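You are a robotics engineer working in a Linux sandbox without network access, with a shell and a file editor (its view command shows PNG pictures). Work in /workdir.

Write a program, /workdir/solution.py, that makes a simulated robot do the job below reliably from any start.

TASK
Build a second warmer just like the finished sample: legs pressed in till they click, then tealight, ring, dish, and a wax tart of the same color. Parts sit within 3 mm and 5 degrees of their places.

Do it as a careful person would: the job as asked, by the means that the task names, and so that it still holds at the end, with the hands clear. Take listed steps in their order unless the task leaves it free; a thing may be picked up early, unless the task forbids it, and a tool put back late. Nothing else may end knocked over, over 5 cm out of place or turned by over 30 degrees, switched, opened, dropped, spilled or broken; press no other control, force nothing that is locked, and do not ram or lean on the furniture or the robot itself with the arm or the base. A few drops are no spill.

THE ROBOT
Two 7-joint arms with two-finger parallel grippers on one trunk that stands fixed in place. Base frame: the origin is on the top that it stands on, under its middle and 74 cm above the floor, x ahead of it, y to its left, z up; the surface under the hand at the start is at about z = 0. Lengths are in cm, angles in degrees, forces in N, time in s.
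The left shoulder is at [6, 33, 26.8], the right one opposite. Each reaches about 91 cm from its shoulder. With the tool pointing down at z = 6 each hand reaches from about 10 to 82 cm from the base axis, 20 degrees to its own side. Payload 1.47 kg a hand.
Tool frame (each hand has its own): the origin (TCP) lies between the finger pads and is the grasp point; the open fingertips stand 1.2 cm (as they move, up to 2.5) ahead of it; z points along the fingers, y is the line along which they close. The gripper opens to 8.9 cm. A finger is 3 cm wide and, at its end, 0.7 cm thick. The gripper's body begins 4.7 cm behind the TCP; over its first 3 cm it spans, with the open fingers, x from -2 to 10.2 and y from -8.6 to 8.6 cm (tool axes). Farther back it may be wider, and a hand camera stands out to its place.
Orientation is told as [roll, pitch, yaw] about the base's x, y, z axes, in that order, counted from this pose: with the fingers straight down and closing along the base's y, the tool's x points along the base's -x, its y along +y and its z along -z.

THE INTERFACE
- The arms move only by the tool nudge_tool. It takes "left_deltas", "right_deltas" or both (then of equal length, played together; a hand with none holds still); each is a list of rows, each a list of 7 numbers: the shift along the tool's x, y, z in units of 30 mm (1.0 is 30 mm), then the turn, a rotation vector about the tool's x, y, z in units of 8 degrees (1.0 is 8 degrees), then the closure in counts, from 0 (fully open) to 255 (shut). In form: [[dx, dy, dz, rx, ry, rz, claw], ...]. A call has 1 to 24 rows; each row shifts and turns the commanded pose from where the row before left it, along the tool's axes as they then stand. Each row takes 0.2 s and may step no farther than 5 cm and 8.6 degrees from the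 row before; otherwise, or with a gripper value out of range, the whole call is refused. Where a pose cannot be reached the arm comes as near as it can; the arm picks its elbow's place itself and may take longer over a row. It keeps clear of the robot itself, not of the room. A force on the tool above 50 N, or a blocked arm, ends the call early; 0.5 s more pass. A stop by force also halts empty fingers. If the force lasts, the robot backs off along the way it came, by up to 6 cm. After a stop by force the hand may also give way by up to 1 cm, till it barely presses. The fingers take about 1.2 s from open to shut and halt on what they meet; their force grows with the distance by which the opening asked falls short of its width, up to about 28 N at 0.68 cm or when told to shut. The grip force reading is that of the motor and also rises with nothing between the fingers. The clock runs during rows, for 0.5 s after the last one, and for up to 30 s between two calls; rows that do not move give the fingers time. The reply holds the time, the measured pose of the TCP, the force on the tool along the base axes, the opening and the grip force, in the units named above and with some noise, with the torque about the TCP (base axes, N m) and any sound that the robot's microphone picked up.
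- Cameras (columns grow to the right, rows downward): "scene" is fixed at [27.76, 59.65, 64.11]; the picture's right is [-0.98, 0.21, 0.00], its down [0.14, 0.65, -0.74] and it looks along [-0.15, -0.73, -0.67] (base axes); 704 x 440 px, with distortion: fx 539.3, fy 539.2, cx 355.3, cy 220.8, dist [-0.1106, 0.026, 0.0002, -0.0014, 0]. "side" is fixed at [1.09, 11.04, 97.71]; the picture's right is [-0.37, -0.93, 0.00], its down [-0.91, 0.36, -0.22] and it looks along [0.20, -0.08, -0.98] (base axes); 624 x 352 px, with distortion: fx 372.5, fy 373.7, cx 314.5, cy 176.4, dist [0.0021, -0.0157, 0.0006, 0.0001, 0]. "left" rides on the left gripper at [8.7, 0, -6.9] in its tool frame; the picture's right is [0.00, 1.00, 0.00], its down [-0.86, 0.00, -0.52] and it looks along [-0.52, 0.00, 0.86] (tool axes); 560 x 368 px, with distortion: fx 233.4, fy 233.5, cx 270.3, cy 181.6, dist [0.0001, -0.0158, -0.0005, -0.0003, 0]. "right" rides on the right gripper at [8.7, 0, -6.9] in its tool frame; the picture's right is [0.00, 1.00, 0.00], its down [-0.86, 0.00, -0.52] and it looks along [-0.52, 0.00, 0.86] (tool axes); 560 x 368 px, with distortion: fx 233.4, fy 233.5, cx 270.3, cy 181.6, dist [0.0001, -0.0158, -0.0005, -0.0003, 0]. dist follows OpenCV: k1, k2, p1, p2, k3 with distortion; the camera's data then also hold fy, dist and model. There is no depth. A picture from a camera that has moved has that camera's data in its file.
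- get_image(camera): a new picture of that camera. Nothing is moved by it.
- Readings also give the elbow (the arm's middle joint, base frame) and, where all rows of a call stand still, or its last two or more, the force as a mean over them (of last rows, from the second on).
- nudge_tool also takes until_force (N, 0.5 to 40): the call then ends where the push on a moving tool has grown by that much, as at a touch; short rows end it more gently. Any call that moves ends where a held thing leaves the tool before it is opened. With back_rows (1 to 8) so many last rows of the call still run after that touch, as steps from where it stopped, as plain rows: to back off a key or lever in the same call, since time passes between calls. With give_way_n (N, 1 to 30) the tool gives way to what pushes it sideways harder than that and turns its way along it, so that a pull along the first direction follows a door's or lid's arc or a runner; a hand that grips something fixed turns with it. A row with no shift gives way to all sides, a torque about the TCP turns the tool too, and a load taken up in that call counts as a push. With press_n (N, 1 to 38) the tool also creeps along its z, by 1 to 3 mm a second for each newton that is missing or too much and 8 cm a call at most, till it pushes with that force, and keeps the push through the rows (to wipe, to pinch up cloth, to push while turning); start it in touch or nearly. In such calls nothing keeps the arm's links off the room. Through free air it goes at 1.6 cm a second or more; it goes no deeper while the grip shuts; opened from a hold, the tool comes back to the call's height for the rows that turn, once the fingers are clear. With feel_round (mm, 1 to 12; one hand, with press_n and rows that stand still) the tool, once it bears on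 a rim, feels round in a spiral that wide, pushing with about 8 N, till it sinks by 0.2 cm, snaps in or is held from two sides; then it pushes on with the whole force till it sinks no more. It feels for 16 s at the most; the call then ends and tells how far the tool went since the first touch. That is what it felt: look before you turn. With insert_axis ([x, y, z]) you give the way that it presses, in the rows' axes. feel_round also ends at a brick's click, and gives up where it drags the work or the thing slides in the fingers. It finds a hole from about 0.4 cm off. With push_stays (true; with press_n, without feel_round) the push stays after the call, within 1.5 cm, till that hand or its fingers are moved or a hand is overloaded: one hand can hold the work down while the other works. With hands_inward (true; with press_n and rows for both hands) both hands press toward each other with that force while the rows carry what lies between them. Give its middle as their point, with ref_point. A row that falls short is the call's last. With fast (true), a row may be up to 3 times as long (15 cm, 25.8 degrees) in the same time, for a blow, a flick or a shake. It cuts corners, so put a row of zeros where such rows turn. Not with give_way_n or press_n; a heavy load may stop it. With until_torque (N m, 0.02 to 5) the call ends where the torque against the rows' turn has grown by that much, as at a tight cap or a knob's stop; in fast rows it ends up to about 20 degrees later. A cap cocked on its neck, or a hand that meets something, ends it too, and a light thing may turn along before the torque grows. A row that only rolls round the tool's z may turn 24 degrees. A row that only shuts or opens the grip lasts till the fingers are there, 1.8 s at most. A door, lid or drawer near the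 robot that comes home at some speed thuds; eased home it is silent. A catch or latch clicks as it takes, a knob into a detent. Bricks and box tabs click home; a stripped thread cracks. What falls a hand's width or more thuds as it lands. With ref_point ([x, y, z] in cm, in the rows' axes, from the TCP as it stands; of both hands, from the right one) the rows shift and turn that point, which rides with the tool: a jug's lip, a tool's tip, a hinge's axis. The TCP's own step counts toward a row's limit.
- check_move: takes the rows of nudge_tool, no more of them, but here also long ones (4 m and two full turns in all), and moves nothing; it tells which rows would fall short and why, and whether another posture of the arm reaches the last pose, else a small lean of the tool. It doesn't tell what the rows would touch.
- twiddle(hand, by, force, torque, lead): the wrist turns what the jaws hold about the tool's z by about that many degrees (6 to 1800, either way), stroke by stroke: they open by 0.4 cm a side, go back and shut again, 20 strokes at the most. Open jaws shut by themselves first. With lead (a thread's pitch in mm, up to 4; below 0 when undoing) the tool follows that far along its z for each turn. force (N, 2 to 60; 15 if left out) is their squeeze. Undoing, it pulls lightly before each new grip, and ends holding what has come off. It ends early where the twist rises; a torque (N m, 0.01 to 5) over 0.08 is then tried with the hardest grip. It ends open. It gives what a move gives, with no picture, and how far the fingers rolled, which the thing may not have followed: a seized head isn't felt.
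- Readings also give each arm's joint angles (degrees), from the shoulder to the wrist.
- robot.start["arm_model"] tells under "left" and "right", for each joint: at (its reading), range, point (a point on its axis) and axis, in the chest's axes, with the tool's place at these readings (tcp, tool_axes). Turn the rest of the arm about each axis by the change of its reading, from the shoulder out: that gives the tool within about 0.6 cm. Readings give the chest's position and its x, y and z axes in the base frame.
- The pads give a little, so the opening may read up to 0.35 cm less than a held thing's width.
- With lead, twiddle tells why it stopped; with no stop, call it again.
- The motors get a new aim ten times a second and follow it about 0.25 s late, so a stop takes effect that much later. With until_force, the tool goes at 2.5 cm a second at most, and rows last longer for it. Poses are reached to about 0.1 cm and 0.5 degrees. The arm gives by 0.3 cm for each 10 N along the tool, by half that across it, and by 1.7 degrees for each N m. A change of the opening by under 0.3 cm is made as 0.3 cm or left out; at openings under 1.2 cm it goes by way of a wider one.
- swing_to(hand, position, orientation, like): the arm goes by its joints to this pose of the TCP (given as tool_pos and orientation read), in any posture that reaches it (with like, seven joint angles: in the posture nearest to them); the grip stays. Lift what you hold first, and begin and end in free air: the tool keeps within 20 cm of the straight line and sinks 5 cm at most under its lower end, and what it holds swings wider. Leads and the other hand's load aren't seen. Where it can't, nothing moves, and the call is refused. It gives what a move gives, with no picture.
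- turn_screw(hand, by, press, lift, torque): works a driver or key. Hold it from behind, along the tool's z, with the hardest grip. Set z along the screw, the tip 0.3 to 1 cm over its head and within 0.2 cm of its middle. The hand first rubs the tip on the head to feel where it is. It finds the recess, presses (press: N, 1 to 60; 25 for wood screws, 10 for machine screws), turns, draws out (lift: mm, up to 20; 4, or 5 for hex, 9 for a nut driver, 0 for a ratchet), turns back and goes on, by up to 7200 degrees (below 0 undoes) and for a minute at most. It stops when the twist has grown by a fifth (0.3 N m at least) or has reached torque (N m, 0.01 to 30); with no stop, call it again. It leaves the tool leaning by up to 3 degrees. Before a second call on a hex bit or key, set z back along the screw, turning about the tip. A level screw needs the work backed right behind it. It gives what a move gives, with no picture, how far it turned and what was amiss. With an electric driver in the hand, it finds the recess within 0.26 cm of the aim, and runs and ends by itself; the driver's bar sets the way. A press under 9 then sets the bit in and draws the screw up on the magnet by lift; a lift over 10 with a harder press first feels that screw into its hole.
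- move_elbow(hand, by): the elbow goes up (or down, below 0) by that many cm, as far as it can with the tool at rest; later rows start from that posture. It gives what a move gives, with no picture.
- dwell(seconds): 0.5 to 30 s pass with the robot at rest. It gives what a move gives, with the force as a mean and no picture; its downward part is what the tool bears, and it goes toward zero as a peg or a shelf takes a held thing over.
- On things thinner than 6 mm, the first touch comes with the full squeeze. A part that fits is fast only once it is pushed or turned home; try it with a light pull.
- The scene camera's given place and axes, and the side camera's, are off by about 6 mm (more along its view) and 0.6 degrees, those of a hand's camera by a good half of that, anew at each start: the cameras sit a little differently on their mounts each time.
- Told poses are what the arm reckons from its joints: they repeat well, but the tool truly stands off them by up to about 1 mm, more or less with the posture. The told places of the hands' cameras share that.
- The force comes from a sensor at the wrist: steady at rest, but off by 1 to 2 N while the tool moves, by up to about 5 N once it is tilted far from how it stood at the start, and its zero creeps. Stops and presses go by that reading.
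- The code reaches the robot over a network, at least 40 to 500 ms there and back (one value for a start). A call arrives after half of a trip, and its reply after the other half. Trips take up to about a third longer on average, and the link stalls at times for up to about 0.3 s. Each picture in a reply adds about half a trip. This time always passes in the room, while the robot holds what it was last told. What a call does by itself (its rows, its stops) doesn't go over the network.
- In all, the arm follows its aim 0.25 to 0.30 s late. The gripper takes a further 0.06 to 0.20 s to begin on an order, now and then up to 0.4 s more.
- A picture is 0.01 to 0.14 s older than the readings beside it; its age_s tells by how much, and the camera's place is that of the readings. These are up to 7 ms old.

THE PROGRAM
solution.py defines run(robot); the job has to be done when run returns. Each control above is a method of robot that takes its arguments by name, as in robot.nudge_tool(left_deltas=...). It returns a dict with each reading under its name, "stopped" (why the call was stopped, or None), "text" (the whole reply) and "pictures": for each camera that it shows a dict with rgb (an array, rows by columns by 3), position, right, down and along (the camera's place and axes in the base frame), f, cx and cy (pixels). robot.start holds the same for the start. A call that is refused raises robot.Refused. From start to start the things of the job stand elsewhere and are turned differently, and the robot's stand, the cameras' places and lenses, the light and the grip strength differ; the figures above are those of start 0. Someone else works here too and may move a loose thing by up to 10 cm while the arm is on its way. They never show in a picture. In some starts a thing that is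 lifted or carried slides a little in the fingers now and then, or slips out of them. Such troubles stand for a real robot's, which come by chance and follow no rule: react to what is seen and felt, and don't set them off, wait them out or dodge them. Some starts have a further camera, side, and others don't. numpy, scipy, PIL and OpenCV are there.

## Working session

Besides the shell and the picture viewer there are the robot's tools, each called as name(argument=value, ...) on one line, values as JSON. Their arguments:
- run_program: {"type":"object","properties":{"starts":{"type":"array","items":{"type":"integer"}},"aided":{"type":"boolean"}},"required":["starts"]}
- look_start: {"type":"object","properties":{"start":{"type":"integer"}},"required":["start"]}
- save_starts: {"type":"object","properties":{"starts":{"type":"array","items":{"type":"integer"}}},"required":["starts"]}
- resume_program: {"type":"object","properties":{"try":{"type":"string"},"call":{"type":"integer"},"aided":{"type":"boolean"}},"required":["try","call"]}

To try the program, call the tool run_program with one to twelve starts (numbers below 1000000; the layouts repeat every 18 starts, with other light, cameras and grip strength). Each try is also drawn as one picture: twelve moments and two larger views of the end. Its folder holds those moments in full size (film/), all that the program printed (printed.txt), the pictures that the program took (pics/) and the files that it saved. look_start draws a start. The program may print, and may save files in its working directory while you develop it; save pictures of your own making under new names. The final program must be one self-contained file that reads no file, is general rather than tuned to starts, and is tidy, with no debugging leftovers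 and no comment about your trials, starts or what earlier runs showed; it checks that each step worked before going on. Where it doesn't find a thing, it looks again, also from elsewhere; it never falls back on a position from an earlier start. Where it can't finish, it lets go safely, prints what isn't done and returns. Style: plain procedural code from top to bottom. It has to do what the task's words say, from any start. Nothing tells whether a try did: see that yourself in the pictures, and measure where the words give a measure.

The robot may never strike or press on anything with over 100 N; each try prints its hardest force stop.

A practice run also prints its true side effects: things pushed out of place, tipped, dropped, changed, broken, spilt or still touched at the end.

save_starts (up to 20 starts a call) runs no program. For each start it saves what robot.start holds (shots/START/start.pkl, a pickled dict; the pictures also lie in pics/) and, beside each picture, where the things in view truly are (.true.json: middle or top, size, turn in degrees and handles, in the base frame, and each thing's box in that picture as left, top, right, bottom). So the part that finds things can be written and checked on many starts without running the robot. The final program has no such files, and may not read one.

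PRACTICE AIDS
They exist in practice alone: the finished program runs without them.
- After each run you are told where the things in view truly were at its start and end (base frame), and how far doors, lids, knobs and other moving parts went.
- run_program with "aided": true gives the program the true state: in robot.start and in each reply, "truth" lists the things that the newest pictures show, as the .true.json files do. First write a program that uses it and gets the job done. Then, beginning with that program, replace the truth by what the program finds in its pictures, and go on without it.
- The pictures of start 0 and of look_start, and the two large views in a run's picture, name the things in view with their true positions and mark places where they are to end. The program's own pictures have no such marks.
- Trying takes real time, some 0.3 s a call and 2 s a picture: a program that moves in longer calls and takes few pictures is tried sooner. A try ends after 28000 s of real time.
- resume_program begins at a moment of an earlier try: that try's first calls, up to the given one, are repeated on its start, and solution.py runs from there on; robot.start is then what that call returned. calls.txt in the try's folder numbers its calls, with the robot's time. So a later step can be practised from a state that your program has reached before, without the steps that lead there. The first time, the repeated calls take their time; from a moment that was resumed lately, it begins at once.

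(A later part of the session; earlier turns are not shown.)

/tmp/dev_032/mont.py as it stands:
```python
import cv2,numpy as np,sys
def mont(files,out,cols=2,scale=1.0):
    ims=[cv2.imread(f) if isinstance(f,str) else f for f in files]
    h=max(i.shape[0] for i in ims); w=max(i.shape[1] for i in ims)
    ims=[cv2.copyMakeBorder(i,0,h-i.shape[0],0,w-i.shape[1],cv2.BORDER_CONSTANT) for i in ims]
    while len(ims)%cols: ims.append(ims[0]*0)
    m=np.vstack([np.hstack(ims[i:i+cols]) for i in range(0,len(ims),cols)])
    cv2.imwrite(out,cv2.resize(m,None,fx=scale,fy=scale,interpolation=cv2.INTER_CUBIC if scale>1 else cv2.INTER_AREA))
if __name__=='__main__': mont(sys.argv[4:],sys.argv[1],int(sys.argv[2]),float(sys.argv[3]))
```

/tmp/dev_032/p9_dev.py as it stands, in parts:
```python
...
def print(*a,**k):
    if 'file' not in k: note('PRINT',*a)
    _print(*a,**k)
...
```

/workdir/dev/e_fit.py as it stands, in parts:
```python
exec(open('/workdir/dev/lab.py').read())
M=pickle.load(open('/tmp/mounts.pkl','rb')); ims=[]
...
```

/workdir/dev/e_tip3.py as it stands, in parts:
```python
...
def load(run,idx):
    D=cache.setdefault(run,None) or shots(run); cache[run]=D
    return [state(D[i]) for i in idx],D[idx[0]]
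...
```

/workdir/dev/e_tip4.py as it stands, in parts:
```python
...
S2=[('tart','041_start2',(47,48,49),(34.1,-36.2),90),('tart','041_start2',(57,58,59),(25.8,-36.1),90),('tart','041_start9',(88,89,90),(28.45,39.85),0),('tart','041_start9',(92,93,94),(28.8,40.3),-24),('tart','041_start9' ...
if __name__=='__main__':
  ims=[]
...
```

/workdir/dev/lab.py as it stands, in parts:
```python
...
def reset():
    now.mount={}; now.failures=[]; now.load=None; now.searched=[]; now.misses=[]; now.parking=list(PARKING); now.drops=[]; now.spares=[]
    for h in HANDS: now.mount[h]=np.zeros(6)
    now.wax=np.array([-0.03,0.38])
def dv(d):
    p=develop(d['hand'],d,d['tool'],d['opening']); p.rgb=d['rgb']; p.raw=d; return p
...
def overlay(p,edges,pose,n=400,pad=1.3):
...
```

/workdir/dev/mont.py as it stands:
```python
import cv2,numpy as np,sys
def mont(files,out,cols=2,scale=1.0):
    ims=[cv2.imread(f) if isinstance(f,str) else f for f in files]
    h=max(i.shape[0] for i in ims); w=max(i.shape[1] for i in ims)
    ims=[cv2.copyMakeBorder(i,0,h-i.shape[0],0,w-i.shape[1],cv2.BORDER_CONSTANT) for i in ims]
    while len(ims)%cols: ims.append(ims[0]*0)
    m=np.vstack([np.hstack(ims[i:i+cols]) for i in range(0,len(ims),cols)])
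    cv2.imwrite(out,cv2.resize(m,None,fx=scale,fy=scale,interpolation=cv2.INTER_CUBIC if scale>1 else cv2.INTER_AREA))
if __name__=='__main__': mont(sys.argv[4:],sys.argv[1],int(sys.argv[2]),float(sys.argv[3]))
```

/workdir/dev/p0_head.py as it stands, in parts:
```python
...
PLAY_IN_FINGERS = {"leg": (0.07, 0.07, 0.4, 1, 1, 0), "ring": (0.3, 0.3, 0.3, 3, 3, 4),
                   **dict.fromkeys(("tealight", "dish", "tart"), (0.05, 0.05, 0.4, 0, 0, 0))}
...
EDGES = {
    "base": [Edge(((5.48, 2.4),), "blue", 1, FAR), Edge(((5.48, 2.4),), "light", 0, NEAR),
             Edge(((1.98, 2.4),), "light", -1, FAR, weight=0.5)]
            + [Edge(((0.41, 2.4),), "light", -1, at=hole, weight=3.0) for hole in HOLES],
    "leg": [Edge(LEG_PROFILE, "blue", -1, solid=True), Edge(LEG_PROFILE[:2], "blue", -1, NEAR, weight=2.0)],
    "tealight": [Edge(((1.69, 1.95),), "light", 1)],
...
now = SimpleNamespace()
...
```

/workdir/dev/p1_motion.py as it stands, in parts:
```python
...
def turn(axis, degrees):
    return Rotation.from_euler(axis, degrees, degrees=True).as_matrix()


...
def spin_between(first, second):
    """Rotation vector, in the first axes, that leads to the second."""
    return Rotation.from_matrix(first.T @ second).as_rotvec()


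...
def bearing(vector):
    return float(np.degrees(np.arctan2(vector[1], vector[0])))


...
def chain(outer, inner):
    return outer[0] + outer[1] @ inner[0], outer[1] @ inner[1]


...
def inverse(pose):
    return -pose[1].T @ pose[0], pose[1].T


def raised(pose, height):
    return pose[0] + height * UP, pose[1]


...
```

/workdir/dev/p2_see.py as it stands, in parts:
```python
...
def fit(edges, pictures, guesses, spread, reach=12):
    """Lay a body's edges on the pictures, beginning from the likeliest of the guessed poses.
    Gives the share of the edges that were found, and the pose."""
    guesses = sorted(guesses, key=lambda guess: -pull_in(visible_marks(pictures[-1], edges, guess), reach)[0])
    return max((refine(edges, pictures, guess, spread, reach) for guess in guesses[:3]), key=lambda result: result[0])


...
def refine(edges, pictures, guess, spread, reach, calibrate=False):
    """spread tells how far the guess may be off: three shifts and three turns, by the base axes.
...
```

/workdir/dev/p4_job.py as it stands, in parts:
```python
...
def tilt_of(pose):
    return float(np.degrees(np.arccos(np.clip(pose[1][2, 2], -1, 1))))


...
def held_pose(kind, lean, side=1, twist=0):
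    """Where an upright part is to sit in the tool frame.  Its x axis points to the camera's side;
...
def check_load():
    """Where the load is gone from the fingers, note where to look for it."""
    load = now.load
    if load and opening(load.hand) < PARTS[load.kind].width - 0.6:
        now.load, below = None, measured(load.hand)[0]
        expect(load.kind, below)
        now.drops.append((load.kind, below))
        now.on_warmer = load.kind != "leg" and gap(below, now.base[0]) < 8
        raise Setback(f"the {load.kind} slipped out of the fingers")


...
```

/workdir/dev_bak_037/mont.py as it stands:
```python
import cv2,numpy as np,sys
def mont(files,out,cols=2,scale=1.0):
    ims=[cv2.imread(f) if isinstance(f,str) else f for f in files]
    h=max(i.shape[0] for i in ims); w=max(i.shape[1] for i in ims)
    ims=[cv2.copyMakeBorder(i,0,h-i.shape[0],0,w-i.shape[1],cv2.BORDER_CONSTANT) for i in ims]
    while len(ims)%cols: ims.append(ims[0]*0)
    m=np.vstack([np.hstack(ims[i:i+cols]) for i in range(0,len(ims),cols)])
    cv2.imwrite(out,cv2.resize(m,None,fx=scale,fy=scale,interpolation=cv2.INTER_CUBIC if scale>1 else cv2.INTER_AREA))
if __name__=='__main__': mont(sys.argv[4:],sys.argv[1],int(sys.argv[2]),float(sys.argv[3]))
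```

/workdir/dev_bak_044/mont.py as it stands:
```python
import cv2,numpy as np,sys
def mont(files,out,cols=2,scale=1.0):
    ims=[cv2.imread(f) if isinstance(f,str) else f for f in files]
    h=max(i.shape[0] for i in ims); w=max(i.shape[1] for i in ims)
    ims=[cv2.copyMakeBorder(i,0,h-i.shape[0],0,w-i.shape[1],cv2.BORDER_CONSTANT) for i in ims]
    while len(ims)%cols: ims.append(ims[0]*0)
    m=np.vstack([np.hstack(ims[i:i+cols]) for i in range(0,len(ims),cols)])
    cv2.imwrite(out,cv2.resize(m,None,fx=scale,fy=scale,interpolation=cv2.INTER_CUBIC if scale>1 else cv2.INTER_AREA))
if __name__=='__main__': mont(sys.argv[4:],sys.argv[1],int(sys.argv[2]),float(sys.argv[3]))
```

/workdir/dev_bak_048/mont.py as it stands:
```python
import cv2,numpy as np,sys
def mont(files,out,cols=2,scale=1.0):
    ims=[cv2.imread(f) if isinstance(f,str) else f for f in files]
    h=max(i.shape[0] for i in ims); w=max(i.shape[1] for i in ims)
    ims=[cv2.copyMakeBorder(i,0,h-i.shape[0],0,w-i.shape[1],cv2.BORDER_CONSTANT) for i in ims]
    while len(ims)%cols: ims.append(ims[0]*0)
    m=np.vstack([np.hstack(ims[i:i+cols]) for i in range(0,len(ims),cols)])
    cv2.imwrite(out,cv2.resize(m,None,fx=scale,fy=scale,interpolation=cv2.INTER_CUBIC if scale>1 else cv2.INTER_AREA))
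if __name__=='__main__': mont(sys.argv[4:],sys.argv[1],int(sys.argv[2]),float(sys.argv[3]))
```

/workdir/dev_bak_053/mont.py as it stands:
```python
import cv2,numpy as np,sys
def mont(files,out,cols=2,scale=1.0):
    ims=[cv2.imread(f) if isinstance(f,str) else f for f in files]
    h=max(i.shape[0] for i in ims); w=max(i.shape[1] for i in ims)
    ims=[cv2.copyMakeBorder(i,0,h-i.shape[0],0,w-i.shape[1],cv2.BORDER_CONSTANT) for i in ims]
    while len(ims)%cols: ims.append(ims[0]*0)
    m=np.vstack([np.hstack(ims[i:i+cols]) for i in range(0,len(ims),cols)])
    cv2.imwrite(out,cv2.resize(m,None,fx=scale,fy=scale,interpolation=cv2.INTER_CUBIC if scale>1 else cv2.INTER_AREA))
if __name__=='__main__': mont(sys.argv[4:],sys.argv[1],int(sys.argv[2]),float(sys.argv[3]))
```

run_program(starts=[189,191], aided=true)

```text
start 189: the program ran to its end; ended at 606 s after 422 calls; force stops 0; side effects: none; picture: runs/055_start189/film.png
truly, at the start (base frame, cm): warmer base middle [19.1, 4.6, 1.2], turned -39.0 degrees; tall tealight middle [46.2, 10.4, 1.1], turned 165.0 degrees; warmer ring middle [19.3, -13.5, 1.0], turned 46.0 degrees; warmer dish middle [17.4, -29.9, 1.3], turned -34.0 degrees; pink wax tart middle [24.1, 16.6, 0.9], turned -165.0 degrees; brass leg middle [34.7, 20.4, 5.9], turned -96.0 degrees; brass leg middle [34.1, 15.5, 5.9], turned -96.0 degrees; brass leg middle [33.6, 10.5, 5.9], turned -96.0 degrees; sample warmer middle [45.0, -2.0, 7.7], turned -90.0 degrees; leg block middle [34.1, 15.5, 1.0], turned -96.0 degrees; ring rest middle [26.5, -17.0, 0.5], turned -90.0 degrees; carousel turntable middle [73.0, -12.0, 10.3], turned 90.0 degrees; green wax tart middle [34.0, -27.0, 0.9], turned -90.0 degrees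; leaflet middle [55.6, -40.0, 13.3], turned 90.0 degrees
truly, at the end (base frame, cm): warmer base middle [19.1, 4.6, 1.2], turned -39.0 degrees; tall tealight middle [19.0, 4.6, 2.7], turned 141.0 degrees; warmer ring middle [19.1, 4.6, 10.0], turned -39.0 degrees; warmer dish middle [19.0, 4.7, 10.1], turned -114.0 degrees; pink wax tart middle [19.0, 4.6, 10.2], turned -159.0 degrees; brass leg middle [21.3, 7.4, 6.3], turned -101.0 degrees; brass leg middle [15.5, 5.1, 6.3], turned -165.0 degrees; brass leg middle [20.4, 1.2, 6.3], turned -100.0 degrees
The warmer is built.

start 191: the program ran to its end; ended at 467 s after 324 calls; force stops 0; side effects: none; picture: runs/055_start191/film.png
truly, at the start (base frame, cm): warmer base middle [24.2, -8.1, 1.2], turned 5.0 degrees; tall tealight middle [24.8, 5.4, 1.1], turned -36.0 degrees; warmer ring middle [38.1, -26.7, 0.4], turned 52.0 degrees; warmer dish middle [23.6, -46.9, 1.3], turned 127.0 degrees; pink wax tart middle [52.5, 12.6, 0.9], turned -79.0 degrees; brass leg middle [33.1, 16.3, 5.9], turned -79.0 degrees; brass leg middle [34.0, 11.4, 5.9], turned -79.0 degrees; brass leg middle [35.0, 6.5, 5.9], turned -79.0 degrees; leg block middle [34.0, 11.4, 1.0], turned -79.0 degrees; sample warmer middle [45.0, -12.0, 7.7], turned -90.0 degrees; green wax tart middle [34.0, -37.0, 0.9], turned -90.0 degrees; ring rest middle [26.5, -27.0, 0.5], turned -90.0 degrees; leaflet middle [55.6, -50.0, 13.3], turned 90.0 degrees; teal party t-shirt middle [76.4, 23.0, 0.2], its own corners (two of the hem, then the upper outer ends) [[99.5, 39.7, 0.2], [99.5, 6.4, 0.2], [64.9, -2.2, 0.3], [64.9, 48.2, 0.3]], the middle of its top edge [56.1, 23.0, 0.2], 100% lying open; carousel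 turntable middle [73.0, -22.0, 10.3], turned 90.0 degrees
truly, at the end (base frame, cm): warmer base middle [24.2, -8.1, 1.2], turned 5.0 degrees; tall tealight middle [24.2, -8.1, 2.7], turned -16.0 degrees; warmer ring middle [24.2, -8.2, 10.0], turned 5.0 degrees; warmer dish middle [24.3, -8.2, 10.1], turned -107.0 degrees; pink wax tart middle [24.4, -8.1, 10.2], turned 125.0 degrees; brass leg middle [23.9, -4.5, 6.3], turned -44.0 degrees; brass leg middle [21.2, -10.2, 6.3], turned -133.0 degrees; brass leg middle [27.5, -9.6, 6.3], turned -104.0 degrees
The warmer is built.
```

```bash
cd /workdir; cat > solution.py <<'EOF'
import numpy as np, pickle
def run(robot):
    s=robot.start
    print({k:s[k] for k in s if k.startswith('right_') or k in('t','stopped')})
    for cam in ('right','scene'):
        r=robot.get_image(camera=cam)
        for t in r.get('truth') or []:
            if 'warmer' in t['name'] and 'sample' not in t['name'] and 'dish' not in t['name'] or 'leg' in t['name'] and 'block' not in t['name']: print(cam,{k:t[k] for k in t if k not in('box',)})
EOF
```

```text
(no output)
```

resume_program(try="054_start191", call=239, aided=true)

```text
start 191: the program ran to its end; ended at 340 s after 2 calls; force stops 0; side effects: wm ring is still touched; picture: runs/056_start191/film.png
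truly, at the start (base frame, cm): warmer base middle [24.2, -8.1, 1.2], turned 5.0 degrees; tall tealight middle [24.8, 5.4, 1.1], turned -36.0 degrees; warmer ring middle [38.1, -26.7, 0.4], turned 52.0 degrees; warmer dish middle [23.6, -46.9, 1.3], turned 127.0 degrees; pink wax tart middle [52.5, 12.6, 0.9], turned -79.0 degrees; brass leg middle [33.1, 16.3, 5.9], turned -79.0 degrees; brass leg middle [34.0, 11.4, 5.9], turned -79.0 degrees; brass leg middle [35.0, 6.5, 5.9], turned -79.0 degrees; leg block middle [34.0, 11.4, 1.0], turned -79.0 degrees; sample warmer middle [45.0, -12.0, 7.7], turned -90.0 degrees; green wax tart middle [34.0, -37.0, 0.9], turned -90.0 degrees; ring rest middle [26.5, -27.0, 0.5], turned -90.0 degrees; leaflet middle [55.6, -50.0, 13.3], turned 90.0 degrees; teal party t-shirt middle [76.4, 23.0, 0.2], its own corners (two of the hem, then the upper outer ends) [[99.5, 39.7, 0.2], [99.5, 6.4, 0.2], [64.9, -2.2, 0.3], [64.9, 48.2, 0.3]], the middle of its top edge [56.1, 23.0, 0.2], 100% lying open; carousel turntable middle [73.0, -22.0, 10.3], turned 90.0 degrees
truly, at the end (base frame, cm): warmer base middle [24.2, -8.2, 1.2], turned 5.0 degrees; tall tealight middle [24.3, -8.2, 2.7], turned -9.0 degrees; warmer ring middle [24.4, -8.2, 19.5], turned 5.0 degrees; warmer dish middle [23.6, -46.9, 1.3], turned 127.0 degrees; pink wax tart middle [52.5, 12.6, 0.9], turned -79.0 degrees; brass leg middle [23.9, -4.6, 6.3], turned -44.0 degrees; brass leg middle [21.3, -10.3, 6.3], turned -134.0 degrees; brass leg middle [27.5, -9.7, 6.3], turned -119.0 degrees; ring rest middle [26.5, -27.0, 0.5], turned -90.0 degrees; sample warmer middle [45.0, -12.0, 7.7], turned -90.0 degrees; leg block middle [34.0, 11.4, 1.0], turned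 -79.0 degrees; green wax tart middle [34.0, -37.0, 0.9], turned -90.0 degrees
{'stopped': None, 't': 339.3, 'right_tool_pos': [21.37, -6.85, 21.74], 'right_orientation': [0.2, 0.1, -115.1], 'right_ft_force': [0.4, 0.3, -0.9], 'right_wrist_torque': [-0.04, 0.09, 0.01], 'right_gripper_width': 2.45, 'right_grasp_force': 27.9, 'right_joint angles': [-73.5, 43.7, 140.5, 147.1, -27.8, 71.4, 20.3], 'right_elbow': [14.08, -48.61, 50.81]}
right {'name': 'warmer base', 'centre': [24.2, -8.2, 1.2], 'size': [11.0, 11.0, 2.4], 'yaw': 5.0, 'tilt': 0, 'foot_top_z': [0.0, 2.4]}
right {'name': 'warmer ring', 'centre': [24.4, -8.2, 19.5], 'size': [9.0, 9.0, 0.8], 'yaw': 5.0, 'tilt': 0, 'foot_top_z': [19.0, 19.9]}
right {'name': 'brass leg', 'centre': [23.9, -4.6, 6.3], 'size': [1.6, 1.6, 9.2], 'yaw': -44.0, 'tilt': 0, 'foot_top_z': [1.7, 10.9]}
right {'name': 'brass leg', 'centre': [21.3, -10.3, 6.3], 'size': [1.6, 1.6, 9.2], 'yaw': -134.0, 'tilt': 0, 'foot_top_z': [1.7, 10.9]}
right {'name': 'brass leg', 'centre': [27.5, -9.7, 6.3], 'size': [1.6, 1.6, 9.2], 'yaw': -119.0, 'tilt': 0, 'foot_top_z': [1.7, 10.9]}
scene {'name': 'warmer base', 'centre': [24.2, -8.2, 1.2], 'size': [11.0, 11.0, 2.4], 'yaw': 5.0, 'tilt': 0, 'foot_top_z': [0.0, 2.4]}
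scene {'name': 'warmer ring', 'centre': [24.4, -8.2, 19.5], 'size': [9.0, 9.0, 0.8], 'yaw': 5.0, 'tilt': 0, 'foot_top_z': [19.0, 19.9]}
scene {'name': 'brass leg', 'centre': [23.9, -4.6, 6.3], 'size': [1.6, 1.6, 9.2], 'yaw': -44.0, 'tilt': 0, 'foot_top_z': [1.7, 10.9]}
scene {'name': 'brass leg', 'centre': [21.3, -10.3, 6.3], 'size': [1.6, 1.6, 9.2], 'yaw': -134.0, 'tilt': 0, 'foot_top_z': [1.7, 10.9]}
scene {'name': 'brass leg', 'centre': [27.5, -9.7, 6.3], 'size': [1.6, 1.6, 9.2], 'yaw': -119.0, 'tilt': 0, 'foot_top_z': [1.7, 10.9]}
```

resume_program(try="054_start191", call=243, aided=true)

```text
start 191: the program ran to its end; ended at 349 s after 2 calls; force stops 0; side effects: wm ring is still touched; picture: runs/057_start191/film.png
truly, at the start (base frame, cm): warmer base middle [24.2, -8.1, 1.2], turned 5.0 degrees; tall tealight middle [24.8, 5.4, 1.1], turned -36.0 degrees; warmer ring middle [38.1, -26.7, 0.4], turned 52.0 degrees; warmer dish middle [23.6, -46.9, 1.3], turned 127.0 degrees; pink wax tart middle [52.5, 12.6, 0.9], turned -79.0 degrees; brass leg middle [33.1, 16.3, 5.9], turned -79.0 degrees; brass leg middle [34.0, 11.4, 5.9], turned -79.0 degrees; brass leg middle [35.0, 6.5, 5.9], turned -79.0 degrees; leg block middle [34.0, 11.4, 1.0], turned -79.0 degrees; sample warmer middle [45.0, -12.0, 7.7], turned -90.0 degrees; green wax tart middle [34.0, -37.0, 0.9], turned -90.0 degrees; ring rest middle [26.5, -27.0, 0.5], turned -90.0 degrees; leaflet middle [55.6, -50.0, 13.3], turned 90.0 degrees; teal party t-shirt middle [76.4, 23.0, 0.2], its own corners (two of the hem, then the upper outer ends) [[99.5, 39.7, 0.2], [99.5, 6.4, 0.2], [64.9, -2.2, 0.3], [64.9, 48.2, 0.3]], the middle of its top edge [56.1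, 23.0, 0.2], 100% lying open; carousel turntable middle [73.0, -22.0, 10.3], turned 90.0 degrees
truly, at the end (base frame, cm): warmer base middle [24.2, -8.2, 1.2], turned 5.0 degrees; tall tealight middle [24.3, -8.2, 2.7], turned -9.0 degrees; warmer ring middle [24.3, -8.2, 10.0], turned 5.0 degrees; warmer dish middle [23.6, -46.9, 1.3], turned 127.0 degrees; pink wax tart middle [52.5, 12.6, 0.9], turned -79.0 degrees; brass leg middle [23.9, -4.6, 6.3], turned -44.0 degrees; brass leg middle [21.3, -10.3, 6.3], turned -134.0 degrees; brass leg middle [27.5, -9.7, 6.3], turned -119.0 degrees; ring rest middle [26.5, -27.0, 0.5], turned -90.0 degrees; leg block middle [34.0, 11.4, 1.0], turned -79.0 degrees; sample warmer middle [45.0, -12.0, 7.7], turned -90.0 degrees; green wax tart middle [34.0, -37.0, 0.9], turned -90.0 degrees
{'stopped': "stopped in row 19 (right hand): the force on the tool changed by as much as was asked; the commanded pose now lies on the row's line, as far along as the tool got", 't': 348.0, 'right_tool_pos': [21.26, -6.85, 12.28], 'right_orientation': [0.0, 0.5, -114.6], 'right_ft_force': [0.2, 0.4, 0.5], 'right_wrist_torque': [-0.12, 0.12, -0.01], 'right_gripper_width': 2.45, 'right_grasp_force': 27.8, 'right_joint angles': [-73.4, 34.8, 131.2, 157.5, -33.2, 51.6, 20.0], 'right_elbow': [13.71, -45.18, 52.8]}
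right {'name': 'warmer base', 'centre': [24.2, -8.2, 1.2], 'size': [11.0, 11.0, 2.4], 'yaw': 5.0, 'tilt': 0, 'foot_top_z': [0.0, 2.4]}
right {'name': 'warmer ring', 'centre': [24.3, -8.2, 10.0], 'size': [9.0, 9.0, 0.8], 'yaw': 5.0, 'tilt': 0, 'foot_top_z': [9.6, 10.4]}
right {'name': 'brass leg', 'centre': [23.9, -4.6, 6.3], 'size': [1.6, 1.6, 9.2], 'yaw': -44.0, 'tilt': 0, 'foot_top_z': [1.7, 10.9]}
right {'name': 'brass leg', 'centre': [21.3, -10.3, 6.3], 'size': [1.6, 1.6, 9.2], 'yaw': -134.0, 'tilt': 0, 'foot_top_z': [1.7, 10.9]}
right {'name': 'brass leg', 'centre': [27.5, -9.7, 6.3], 'size': [1.6, 1.6, 9.2], 'yaw': -119.0, 'tilt': 0, 'foot_top_z': [1.7, 10.9]}
scene {'name': 'warmer base', 'centre': [24.2, -8.2, 1.2], 'size': [11.0, 11.0, 2.4], 'yaw': 5.0, 'tilt': 0, 'foot_top_z': [0.0, 2.4]}
scene {'name': 'warmer ring', 'centre': [24.3, -8.2, 10.0], 'size': [9.0, 9.0, 0.8], 'yaw': 5.0, 'tilt': 0, 'foot_top_z': [9.6, 10.4]}
scene {'name': 'brass leg', 'centre': [23.9, -4.6, 6.3], 'size': [1.6, 1.6, 9.2], 'yaw': -44.0, 'tilt': 0, 'foot_top_z': [1.7, 10.9]}
scene {'name': 'brass leg', 'centre': [21.3, -10.3, 6.3], 'size': [1.6, 1.6, 9.2], 'yaw': -134.0, 'tilt': 0, 'foot_top_z': [1.7, 10.9]}
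scene {'name': 'brass leg', 'centre': [27.5, -9.7, 6.3], 'size': [1.6, 1.6, 9.2], 'yaw': -119.0, 'tilt': 0, 'foot_top_z': [1.7, 10.9]}
```

resume_program(try="054_start191", call=246, aided=true)

```text
start 191: the program ran to its end; ended at 353 s after 2 calls; force stops 0; side effects: wm ring is still touched; picture: runs/058_start191/film.png
truly, at the start (base frame, cm): warmer base middle [24.2, -8.1, 1.2], turned 5.0 degrees; tall tealight middle [24.8, 5.4, 1.1], turned -36.0 degrees; warmer ring middle [38.1, -26.7, 0.4], turned 52.0 degrees; warmer dish middle [23.6, -46.9, 1.3], turned 127.0 degrees; pink wax tart middle [52.5, 12.6, 0.9], turned -79.0 degrees; brass leg middle [33.1, 16.3, 5.9], turned -79.0 degrees; brass leg middle [34.0, 11.4, 5.9], turned -79.0 degrees; brass leg middle [35.0, 6.5, 5.9], turned -79.0 degrees; leg block middle [34.0, 11.4, 1.0], turned -79.0 degrees; sample warmer middle [45.0, -12.0, 7.7], turned -90.0 degrees; green wax tart middle [34.0, -37.0, 0.9], turned -90.0 degrees; ring rest middle [26.5, -27.0, 0.5], turned -90.0 degrees; leaflet middle [55.6, -50.0, 13.3], turned 90.0 degrees; teal party t-shirt middle [76.4, 23.0, 0.2], its own corners (two of the hem, then the upper outer ends) [[99.5, 39.7, 0.2], [99.5, 6.4, 0.2], [64.9, -2.2, 0.3], [64.9, 48.2, 0.3]], the middle of its top edge [56.1, 23.0, 0.2], 100% lying open; carousel turntable middle [73.0, -22.0, 10.3], turned 90.0 degrees
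truly, at the end (base frame, cm): warmer base middle [24.2, -8.2, 1.2], turned 5.0 degrees; tall tealight middle [24.3, -8.2, 2.7], turned -9.0 degrees; warmer ring middle [24.2, -8.2, 10.0], turned 5.0 degrees; warmer dish middle [23.6, -46.9, 1.3], turned 127.0 degrees; pink wax tart middle [52.5, 12.6, 0.9], turned -79.0 degrees; brass leg middle [23.9, -4.6, 6.3], turned -44.0 degrees; brass leg middle [21.3, -10.3, 6.3], turned -134.0 degrees; brass leg middle [27.5, -9.7, 6.3], turned -119.0 degrees; ring rest middle [26.5, -27.0, 0.5], turned -90.0 degrees; leg block middle [34.0, 11.4, 1.0], turned -79.0 degrees; sample warmer middle [45.0, -12.0, 7.7], turned -90.0 degrees; green wax tart middle [34.0, -37.0, 0.9], turned -90.0 degrees
{'stopped': "stopped in row 4 (right hand): the force on the tool changed by as much as was asked; the commanded pose now lies on the row's line, as far along as the tool got", 't': 352.1, 'right_tool_pos': [21.18, -6.84, 12.28], 'right_orientation': [0.0, 0.5, -114.6], 'right_ft_force': [0.5, 0.3, 0.1], 'right_wrist_torque': [-0.07, 0.09, 0.01], 'right_gripper_width': 2.45, 'right_grasp_force': 27.8, 'right_joint angles': [-73.2, 34.9, 131.1, 157.5, -33.4, 51.6, 20.2], 'right_elbow': [13.81, -45.18, 52.8]}
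right {'name': 'warmer base', 'centre': [24.2, -8.2, 1.2], 'size': [11.0, 11.0, 2.4], 'yaw': 5.0, 'tilt': 0, 'foot_top_z': [0.0, 2.4]}
right {'name': 'warmer ring', 'centre': [24.2, -8.2, 10.0], 'size': [9.0, 9.0, 0.8], 'yaw': 5.0, 'tilt': 0, 'foot_top_z': [9.6, 10.4]}
right {'name': 'brass leg', 'centre': [23.9, -4.6, 6.3], 'size': [1.6, 1.6, 9.2], 'yaw': -44.0, 'tilt': 0, 'foot_top_z': [1.7, 10.9]}
right {'name': 'brass leg', 'centre': [21.3, -10.3, 6.3], 'size': [1.6, 1.6, 9.2], 'yaw': -134.0, 'tilt': 0, 'foot_top_z': [1.7, 10.9]}
right {'name': 'brass leg', 'centre': [27.5, -9.7, 6.3], 'size': [1.6, 1.6, 9.2], 'yaw': -119.0, 'tilt': 0, 'foot_top_z': [1.7, 10.9]}
scene {'name': 'warmer base', 'centre': [24.2, -8.2, 1.2], 'size': [11.0, 11.0, 2.4], 'yaw': 5.0, 'tilt': 0, 'foot_top_z': [0.0, 2.4]}
scene {'name': 'warmer ring', 'centre': [24.2, -8.2, 10.0], 'size': [9.0, 9.0, 0.8], 'yaw': 5.0, 'tilt': 0, 'foot_top_z': [9.6, 10.4]}
scene {'name': 'brass leg', 'centre': [23.9, -4.6, 6.3], 'size': [1.6, 1.6, 9.2], 'yaw': -44.0, 'tilt': 0, 'foot_top_z': [1.7, 10.9]}
scene {'name': 'brass leg', 'centre': [21.3, -10.3, 6.3], 'size': [1.6, 1.6, 9.2], 'yaw': -134.0, 'tilt': 0, 'foot_top_z': [1.7, 10.9]}
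scene {'name': 'brass leg', 'centre': [27.5, -9.7, 6.3], 'size': [1.6, 1.6, 9.2], 'yaw': -119.0, 'tilt': 0, 'foot_top_z': [1.7, 10.9]}
```

```bash
cd /workdir; grep -n "ring" runs/055_start191/log.txt | tail -12 | cut -c1-220;  grep -n "ring" runs/055_start189/log.txt | tail -12 | cut -c1-220; echo; grep -h "feel ring" runs/04[9]_*/log.txt runs/05[01]_*/log.txt runs/03[5-7]_*/log.txt | awk '{print $5,$6,$8}' | tr '\n' ';'; echo; grep -h "load ring" runs/04[9]_*/log.txt runs/05[01]_*/log.txt | awk '{print $5,$6,$7,$8}' | tr '\n' ';'
```

```text
1:62 #7 survey [44.80 -12.10 0.00] [-0.03 0.39] standing 3 base 0.95 [25. -8.] leg 0.75 [35.  7.] tealight 0.95 [25.  6.] ring 0.95 [ 38. -27.] dish 0.95 [ 24. -47.] tart 0.91 [52. 13.] 
35:313 #30 recognize ring 0.97 [38.19 -26.73 0.00]  | err [0.09 -0.03 0.00] tilt 0 yaw 22
36:321 #30 grip ring right cost 1.64 yaw -68.52 lean 0.23 crowd 1.25 at [1.62 2.81 2.65] True 
37:322 #31 pregrasp ring 0.97 [38.16 -26.71 -0.00]  | err [0.06 -0.01 -0.00] tilt 0 yaw 22
38:335 #32 load ring 0.91 [0.10 0.04 -0.01] in tool [0.02 3.35 2.69] [24.38 -8.23 19.05]  | err [0.08 -0.03 -0.05] tilt 0 yaw 95
40:344 #32 feel ring 0 0 left 0.01 True off [-0.01 -0.02] 
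42:352 #33 seated ring 0.87 [-0.02 -0.02 0.02] 0.46 [24.20 -8.23 9.51]  | err [0.10 -0.03 -0.09] tilt 0 yaw 95
1:68 #7 survey [44.50 -2.20 0.00] [-0.05 0.41] standing 3 base 0.93 [20.  4.] leg 0.81 [34. 10.] tealight 0.82 [46. 11.] ring 0.74 [ 20. -14.] dish 0.92 [ 18. -30.] tart 0.95 [24. 17.] 
35:344 #30 recognize ring 0.97 [19.22 -13.56 0.60]  | err [-0.08 -0.06 0.00] tilt 8 yaw 16
36:352 #30 grip ring right cost 1.88 yaw -14.39 lean 7.93 crowd 0.34 at [1.62 -2.81 2.65] True 
37:353 #31 pregrasp ring 0.83 [19.26 -13.48 0.62]  | err [-0.04 0.02 0.02] tilt 8 yaw 16
38:369 #32 load ring 0.78 [-0.08 -0.08 0.02] in tool [-0.03 -3.33 2.53] [19.01 4.51 19.17]  | err [-0.09 0.01 -0.03] tilt 0 yaw 51
40:379 #32 feel ring 0 0 left 0.08 True off [0.03 0.02] 
42:388 #33 seated ring 0.78 [0.02 -0.01 0.03] 0.67 [19.01 4.59 9.53]  | err [-0.09 -0.01 -0.07] tilt 0 yaw 51

0 0 -0.01;0 0 0.01;0 0 0.87;0.13 0 0.00;0 0 0.01;0 0 0.06;0 0 1.01;0.13 0 0.02;0 0 0.03;0 0 0.01;0 0 0.09;0 0 0.10;0 0 0.10;0 0 0.03;0 0 0.01;0 0 0.03;0 0 0.02;0 0 0.04;0 0 0.10;0 0 0.03;0 0 -0.02;0 0 0.00;0 0 0.01;0 0 -0.01;0 0 0.07;0 0 0.54;0.13 0 0.05;0 0 0.07;0 0 0.04;0 0 0.01;0 0 -0.05;0 0 0.01;0 0 0.05;0 0 0.02;0 0 0.05;0 0 0.01;0 0 0.04;0 0 -0.02;0 0 -0.00;0 0 0.01;0 0 0.03;0 0 0.04;0 0 0.01;0 0 0.02;0 0 0.01;0 0 1.02;0.13 0 0.47;0.13 180 1.42;0.13 90 0.09;0 0 0.04;0 0 0.10;0 0 0.01;0 0 -0.00;0 0 -0.03;0 0 0.76;0.13 0 0.06;0 0 0.02;0 0 0.03;0 0 0.01;0 0 0.03;0 0 0.03;0 0 0.01;0 0 0.04;0 0 1.41;0.13 0 1.38;0.13 180 1.41;0.13 90 1.42;0.13 270 1.38;0.26 0 1.39;0.26 180 1.44;0.26 90 1.37;0.26 270 1.39;0 0 0.02;
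0.88 [0.05 -0.03 -0.06];0.87 [0.08 -0.04 0.01];0.91 [0.03 -0.24 -0.06];0.92 [-0.05 -0.00 0.00];0.92 [0.09 0.10 0.01];0.87 [0.11 0.02 0.07];0.90 [-0.08 0.03 -0.03];0.90 [0.02 0.01 0.07];0.92 [-0.03 0.05 -0.02];0.87 [-0.11 0.08 0.05];0.82 [-0.12 0.01 0.00];0.91 [0.05 0.06 0.03];0.91 [0.06 -0.11 0.00];0.81 [0.05 -0.04 0.04];0.66 [-0.04 0.03 -0.20];0.68 [-0.03 -0.01 0.02];0.88 [-0.09 0.02 -0.09];0.91 [0.01 -0.12 0.09];0.89 [0.03 0.06 0.01];0.83 [-0.02 -0.04 -0.01];0.88 [-0.13 -0.13 -0.05];0.88 [0.04 0.03 0.03];0.85 [0.10 -0.03 0.03];0.92 [-0.02 0.02 -0.01];0.83 [-0.07 -0.01 0.02];0.82 [0.06 -0.09 0.02];0.90 [0.10 -0.00 0.08];0.89 [0.05 0.11 -0.06];0.88 [-0.04 -0.01 0.02];0.70 [-0.09 -0.07 -0.15];0.85 [0.09 0.10 -0.20];0.86 [-0.04 0.02 0.05];0.87 [0.11 -0.05 -0.02];0.93 [-0.02 -0.13 0.05];0.78 [-0.17 0.07 -0.16];0.79 [0.00 -0.02 0.01];0.73 [-0.07 -0.14 -0.04];0.84 [-0.08 -0.18 -0.04];0.82 [-0.10 -0.08 -0.07];0.89 [-0.03 -0.04 0.00];0.85 [0.01 0.03 0.02];
```

```bash
cd /workdir; cat > dev/pics.py <<'EOF'
import glob,json,re,cv2,numpy as np
def pics(run):
    "pictures of a try in order: (call, time, file)"
    F=sorted((int(f.split('/')[-1].split('_')[0]),f) for f in glob.glob(f'/workdir/runs/{run}/pics/*.png') if not f.split('/')[-1].startswith('000'))
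    C=[(int(l.split()[0]),float(l.split()[1])) for l in open(f'/workdir/runs/{run}/calls.txt') if 'get_image' in l]
    return [(c,t,f) for (c,t),(_,f) in zip(C,F)]
def shot(f):
    d=json.load(open(f[:-3]+'json')); d['rgb']=cv2.imread(f)[...,::-1].copy(); d['hand']=f.split('_')[-1][:-4]
    A=np.array([d['right'],d['down'],d['along']]).T
    M=np.array([[0,1,0],[-0.856,0,-0.517],[-0.517,0,0.856]]).T
    U,_,V=np.linalg.svd(A@M.T); R=U@V
    d['tool']=(np.array(d['position'])-R@[8.7,0,-6.9],R); return d
EOF
python3 - <<'EOF'
import sys; sys.path.insert(0,'/workdir/dev')
from pics import *
for k,(c,t,f) in enumerate(pics('054_start189')):
    if k>=29: print(k,c,t,f.split('/')[-1],shot(f)['tool'][0].round(2),end=' | ')
EOF
awk '$1>=236 && $1<=345 {printf "%s %s %s;",$1,$2,substr($4,1,3)}' runs/054_start189/calls.txt
```

```text
29 220 335.3 256_right.png [20.21  6.92 15.75] | 30 225 341.5 261_right.png [ 21.36 -11.81  12.39] | 31 230 350.9 266_right.png [ 18.58 -10.44  10.76] | 32 239 366.7 276_right.png [22.15  3.95 21.74] | 33 274 418.8 314_right.png [16.95  1.97 21.81] | 34 276 420.5 316_right.png [16.7   2.05 21.98] | 35 278 422.3 318_right.png [17.3   1.71 21.74] | 36 287 434.8 327_right.png [20.26  6.87 22.33] | 37 292 441.5 333_right.png [16.49  5.22 22.27] | 38 302 460.4 343_left.png [21.36  5.84 22.33] | 39 307 467.7 349_left.png [19.25 -0.29 12.47] | 40 312 473.9 354_left.png [27.14 -2.1  10.25] | 41 321 487.9 363_left.png [16.09  3.07 21.87] | 42 333 506.6 376_left.png [20.42  2.14 22.32] | 43 337 512.6 380_left.png [ 26.51 -24.87  16.41] | 44 377 532.0 421_left.png [ 21.07 -28.14  10.05] | 45 403 568.1 448_left.png [34.37 31.51 12.08] | 46 412 585.3 458_left.png [36.53 31.2  13.31] | 47 417 591.2 463_left.png [34.4  31.57 11.42] | 48 426 606.5 472_left.png [19.2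   4.08 20.98] | 49 438 624.4 485_left.png [20.49  2.09 23.34] | 50 442 629.8 489_left.png [26.   14.73 12.88] | 51 447 635.9 494_left.png [23.96 16.44 10.9 ] | 52 456 650.1 504_left.png [19.18  4.54 19.65] | 53 468 668.2 516_left.png [20.42  2.1  23.04] | 54 472 672.0 520_left.png [19.43  3.92 19.47] | 55 484 690.3 533_left.png [19.35  4.05 19.39] | 236 361.4 che;237 365.3 nud;238 366.4 nud;239 366.7 get;240 368.1 nud;241 369.6 nud;242 371.3 nud;243 372.9 nud;244 374.4 nud;245 375.6 nud;246 377.4 nud;247 378.8 nud;248 380.1 nud;249 381.9 nud;250 383.4 nud;251 384.7 nud;252 386.5 nud;253 388.0 nud;254 389.2 nud;255 390.9 nud;256 392.5 nud;257 393.8 nud;258 395.6 nud;259 397.0 nud;260 398.3 nud;261 400.1 nud;262 401.6 nud;263 402.9 nud;264 404.5 nud;265 406.0 nud;266 407.3 nud;267 409.1 nud;268 410.6 nud;269 412.5 nud;270 412.8 che;271 413.1 che;272 417.4 nud;273 418.4 nud;274 418.8 get;275 420.2 nud;276 420.5 get;277 422.0 nud;278 422.3 get;279 423.7 nud;280 425.3 nud;281 426.9 nud;282 428.6 nud;283 429.4 che;284 429.8 che;285 433.4 nud;286 434.4 nud;287 434.8 get;288 435.9 che;289 436.2 che;290 440.1 nud;291 441.2 nud;292 441.5 get;293 442.7 che;294 443.1 che;295 448.7 nud;296 451.2 nud;297 452.2 nud;298 453.4 mov;299 453.7 che;300 459.0 nud;301 460.1 nud;302 460.4 get;303 461.8 nud;304 462.7 che;305 465.7 nud;306 467.4 nud;307 467.7 get;308 468.5 che;309 470.0 nud;310 472.5 nud;311 473.6 nud;312 473.9 get;313 477.0 nud;314 478.7 nud;315 480.7 nud;316 482.4 nud;317 483.9 nud;318 484.2 che;319 486.5 nud;320 487.6 nud;321 487.9 get;322 489.4 nud;323 490.9 nud;324 492.5 nud;325 497.0 nud;326 498.1 nud;327 500.0 nud;328 501.6 nud;329 502.9 nud;330 503.8 che;331 505.2 nud;332 506.3 nud;333 506.6 get;334 507.7 che;335 511.2 nud;336 512.3 nud;337 512.6 get;338 513.4 che;339 513.8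 che;340 514.1 che;341 514.4 che;342 514.8 che;343 515.1 che;344 515.4 che;345 515.7 che;
```

```bash
cd /workdir; P=runs/054_start189/pics; python3 - <<'EOF'
import sys; sys.path.insert(0,'/workdir/dev')
import cv2
from mont import mont
P='/workdir/runs/054_start189/pics/'
ims=[cv2.imread(P+f+'.png')[40:320,140:420] for f in '266_right 276_right 314_right 316_right 318_right 327_right 343_left 349_left'.split()]
mont(ims,'/tmp/m1.png',4,1.3)
EOF
```

```text
(no output)
```

View /tmp/m1.png

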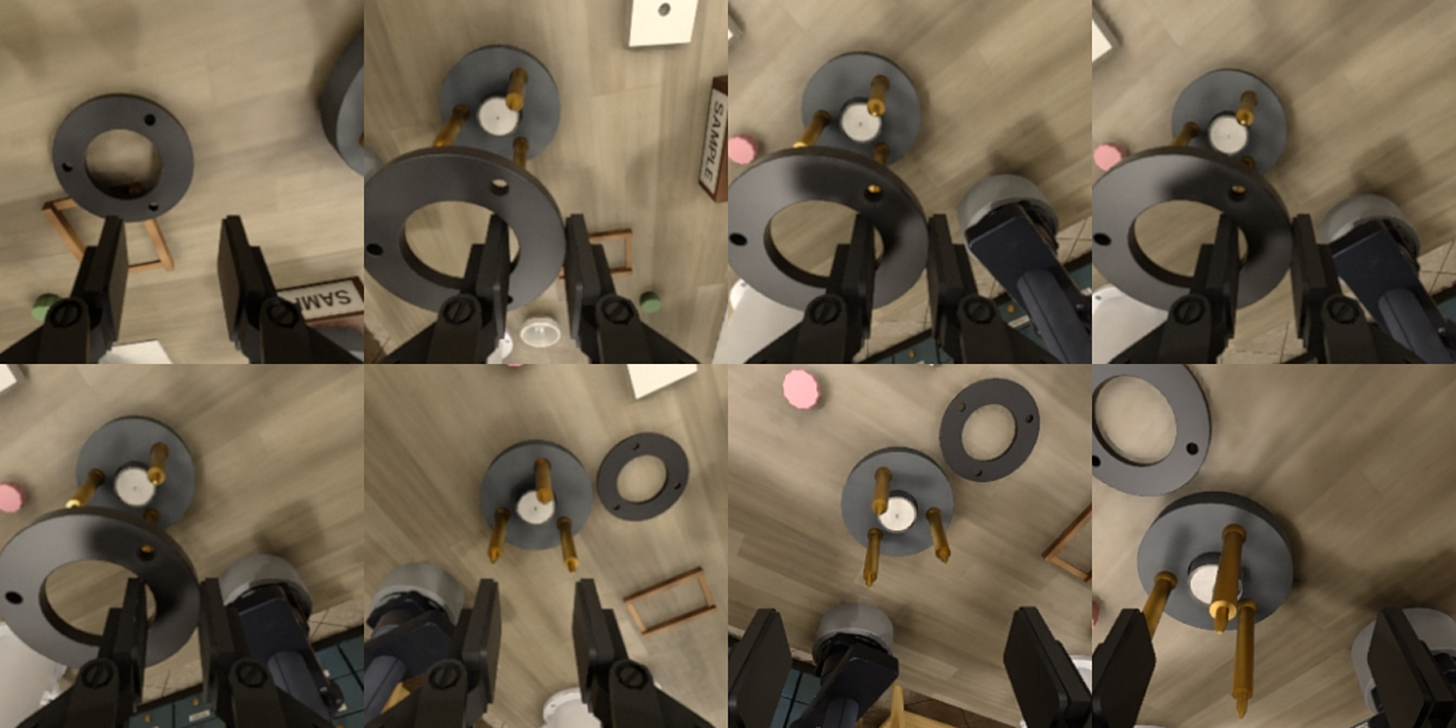

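```bash
cd /workdir; cat > dev/e_ring.py <<'EOF'
exec(open('/workdir/dev/lab.py').read())
from pics import pics as plist, shot as pshot
def replay(run,base,yaw,idx,side):
    L=plist(run); reset(); now.filled=[]; now.placed=[]
    def get(k,w):
        d=pshot(L[k][2]); d['opening']=w; return dv(d)
    ks=[k for k in range(8,19) if 'right' in L[k][2]][:4]
    pictures=[get(k,8.87) for k in ks]
    q,pose=refine(EDGES['base'],pictures,(np.array(base),turn('z',yaw+90)),(1,1,0,0,0,10),22,calibrate=True)
    print('cal',ks,q,pose[0],now.mount['right']); now.base=pose; now.filled=[0,1,2]; now.placed=['tealight']
    held=held_pose('ring',0,side,30*side)
    out=[]
    for k in idx:
        p=get(k,2.45)
        for tw in (0,30,-30):
          for side in (1,-1):
            g=chain(p.tool,held_pose('ring',0,side,tw))
            q,pose=fit(EDGES['ring'],[p],[raised(g,-s) for s in (0,.4,.8)],PLAY_IN_FINGERS['ring'],4)
            if q>0.4:
                print(k,side,tw,f'q {q:.2f}','in tool',chain(inverse(p.tool),pose)[0],'rot',np.degrees(spin_between(g[1],pose[1])),'world',pose[0]-now.base[0],'tilt',round(tilt_of(pose),1),'turn',round((bearing(pose[1][:,0])-bearing(now.base[1][:,0])+60)%120-60,1))
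                out.append(overlay(p,EDGES['ring'],pose))
    return out
if __name__=='__main__':
    from mont import mont
    o=replay('054_start189',[19.1,4.6,0],-39,[32,33,34,35],-1)
    o+=replay('054_start191',[24.2,-8.1,0],5,[32],1)
    mont(o,'/tmp/m1.png',3)
EOF
python3 dev/e_ring.py
```

```text
cal [13, 14, 15, 16] 0.9129644162293853 [19.04  4.59  0.  ] [-0.12  0.01 -0.91 -0.01  0.    0.  ]
32 -1 0 q 0.82 in tool [ 0.02 -3.27  2.61] rot [-0.31  0.78 -0.96] world [-0.12 -0.09 19.13] tilt 1.3 turn -1.4
34 -1 0 q 0.79 in tool [-0.01 -3.27  2.72] rot [-0.58  0.23 -8.32] world [-0.18 -0.02 19.31] tilt 5.5 turn -5.4
35 -1 0 q 0.77 in tool [ 0.   -3.26  3.05] rot [-0.82 -0.27 -8.17] world [-0.03 -0.08 18.71] tilt 0.8 turn 0.2
cal [13, 14, 15, 16] 0.9183270777274951 [24.25 -8.12  0.  ] [ 0.    0.12 -0.16  0.   -0.    0.  ]
32 1 0 q 0.91 in tool [-0.03  3.29  2.73] rot [ 0.24  0.44 -0.17] world [ 0.15 -0.17 19.03] tilt 0.4 turn 0.3
```

```bash
cd /workdir; for r in 035 036 037 049 050 051 054; do for d in runs/${r}_*; do s=$(grep -h Setback $d/printed.txt | sed 's/Setback: the //; s/ out of the fingers//' | tr '\n' ' '); [ -n "$s" ] && echo "$(basename $d): $s"; done; done | cut -c1-260; ls runs | cut -c1-3 | uniq -c | awk '{printf "%s:%s ",$2,$1}'; echo; grep -l "FORCED DROP" runs/*/log.txt | wc -l; grep -h "DROP ended" runs/*/log.txt | grep -v brass | cut -c1-150 | tail -40
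```

```text
035_start120: ring slipped. ring did not sit right. 
035_start123: Setback: no view of the place could be reached. fingers did not close on the tealight. tealight could not be brought to the warmer. fingers did not get round the ring. fingers did not get round the ring. 
036_start126: tealight did not go into its seat. fingers did not get round the dish. fingers did not get round the dish. 
036_start127: leg slipped. 
036_start130: fingers did not close on the tealight. 
036_start131: leg slipped. tart slipped. 
036_start133: right arm fell short of its goal. 
037_start134: fingers did not close on the tart. 
037_start136: leg did not go into its seat. 
037_start141: Setback: no view of the place could be reached. right arm fell short of its goal. right arm fell short of its goal. right arm fell short of its goal. right arm fell short of its goal. right arm fell short of its goal. right arm fell short of its 
037_start143: ring did not go into its seat. dish slipped. dish was not found. dish was not found. dish is no longer where it was. dish was not found. dish was not found. dish was not found. dish was not found. 
049_start145: leg slipped. 
049_start146: fingers did not close on the tealight. fingers did not get round the tealight. 
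049_start147: dish is no longer where it was. 
049_start148: fingers did not close on the dish. 
049_start152: leg slipped. leg slipped. 
049_start153: leg slipped. leg has dropped into a hole of the base. 
049_start154: leg slipped. leg did not go into its seat. leg did not go into its seat. leg did not go into its seat. leg did not go into its seat. leg did not go into its seat. leg did not go into its seat. 
050_start156: dish slipped. 
050_start158: fingers did not close on the tart. 
050_start159: fingers did not close on the ring. 
050_start160: fingers did not close on the dish. 
050_start161: fingers did not close on the tart. 
050_start162: fingers did not close on the tealight. dish slipped. 
050_start165: fingers did not close on the tealight. 
051_start171: views of the base do not agree. leg did not go into its seat. 
051_start172: leg slipped. right arm fell short of its goal. right arm fell short of its goal. leg slipped. leg slipped. tealight could not be brought to the warmer. tealight could not be brought to the warmer. tealight could not be brought to the warmer. teal
051_start174: dish slipped. 
051_start177: fingers did not close on the ring. fingers did not close on the tart. 
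051_start178: dish slipped. 
054_start180: fingers did not get round the tart. tart slipped. 
054_start181: tart slipped. 
054_start183: fingers did not close on the dish. 
054_start184: fingers did not get round the dish. 
054_start188: fingers did not close on the tart. 
054_start189: ring did not go into its seat. ring slipped. ring did not sit right. 
054_start191: ring slipped. ring did not sit right. ring was not found. ring was not found. ring was not found. ring was not found. ring was not found. ring was not found. 
002:1 003:1 004:1 005:1 006:1 007:1 008:1 009:1 010:2 011:9 012:9 013:1 014:12 015:2 016:2 017:2 018:6 019:6 020:1 021:4 022:4 023:4 024:1 025:1 026:1 027:4 028:4 029:1 030:5 031:1 032:6 033:1 034:1 035:4 036:8 037:10 038:1 039:2 040:2 041:3 042:1 043:3 044:8 045:6 046:1 047:1 048:1 049:12 050:12 051:12 052:1 053:1 054:12 055:2 056:1 057:1 058:1 
44
154 #18 DROP ended 
185 #20 DROP ended 
182 #18 DROP ended 
220 #20 DROP ended 
141 #18 DROP ended 
208 #23 DROP ended 
145 #18 DROP ended 
174 #20 DROP ended 
155 #19 DROP ended 
183 #22 DROP ended 
291 #34 DROP ended 
204 #19 DROP ended 
234 #22 DROP ended 
264 #25 DROP ended 
179 #19 DROP ended 
213 #22 DROP ended 
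172 #21 DROP ended 
202 #24 DROP ended 
145 #19 DROP ended 
173 #22 DROP ended 
201 #25 DROP ended 
164 #19 DROP ended 
191 #22 DROP ended 
218 #25 DROP ended 
139 #19 DROP ended 
164 #22 DROP ended 
190 #25 DROP ended 
170 #19 DROP ended 
237 #25 DROP ended 
246 #23 DROP ended 
275 #25 DROP ended 
196 #22 DROP ended 
227 #25 DROP ended 
218 #19 DROP ended 
244 #22 DROP ended 
170 #19 DROP ended 
150 #19 DROP ended 
155 #19 DROP ended 
217 #24 DROP ended 
262 #22 DROP ended 
```

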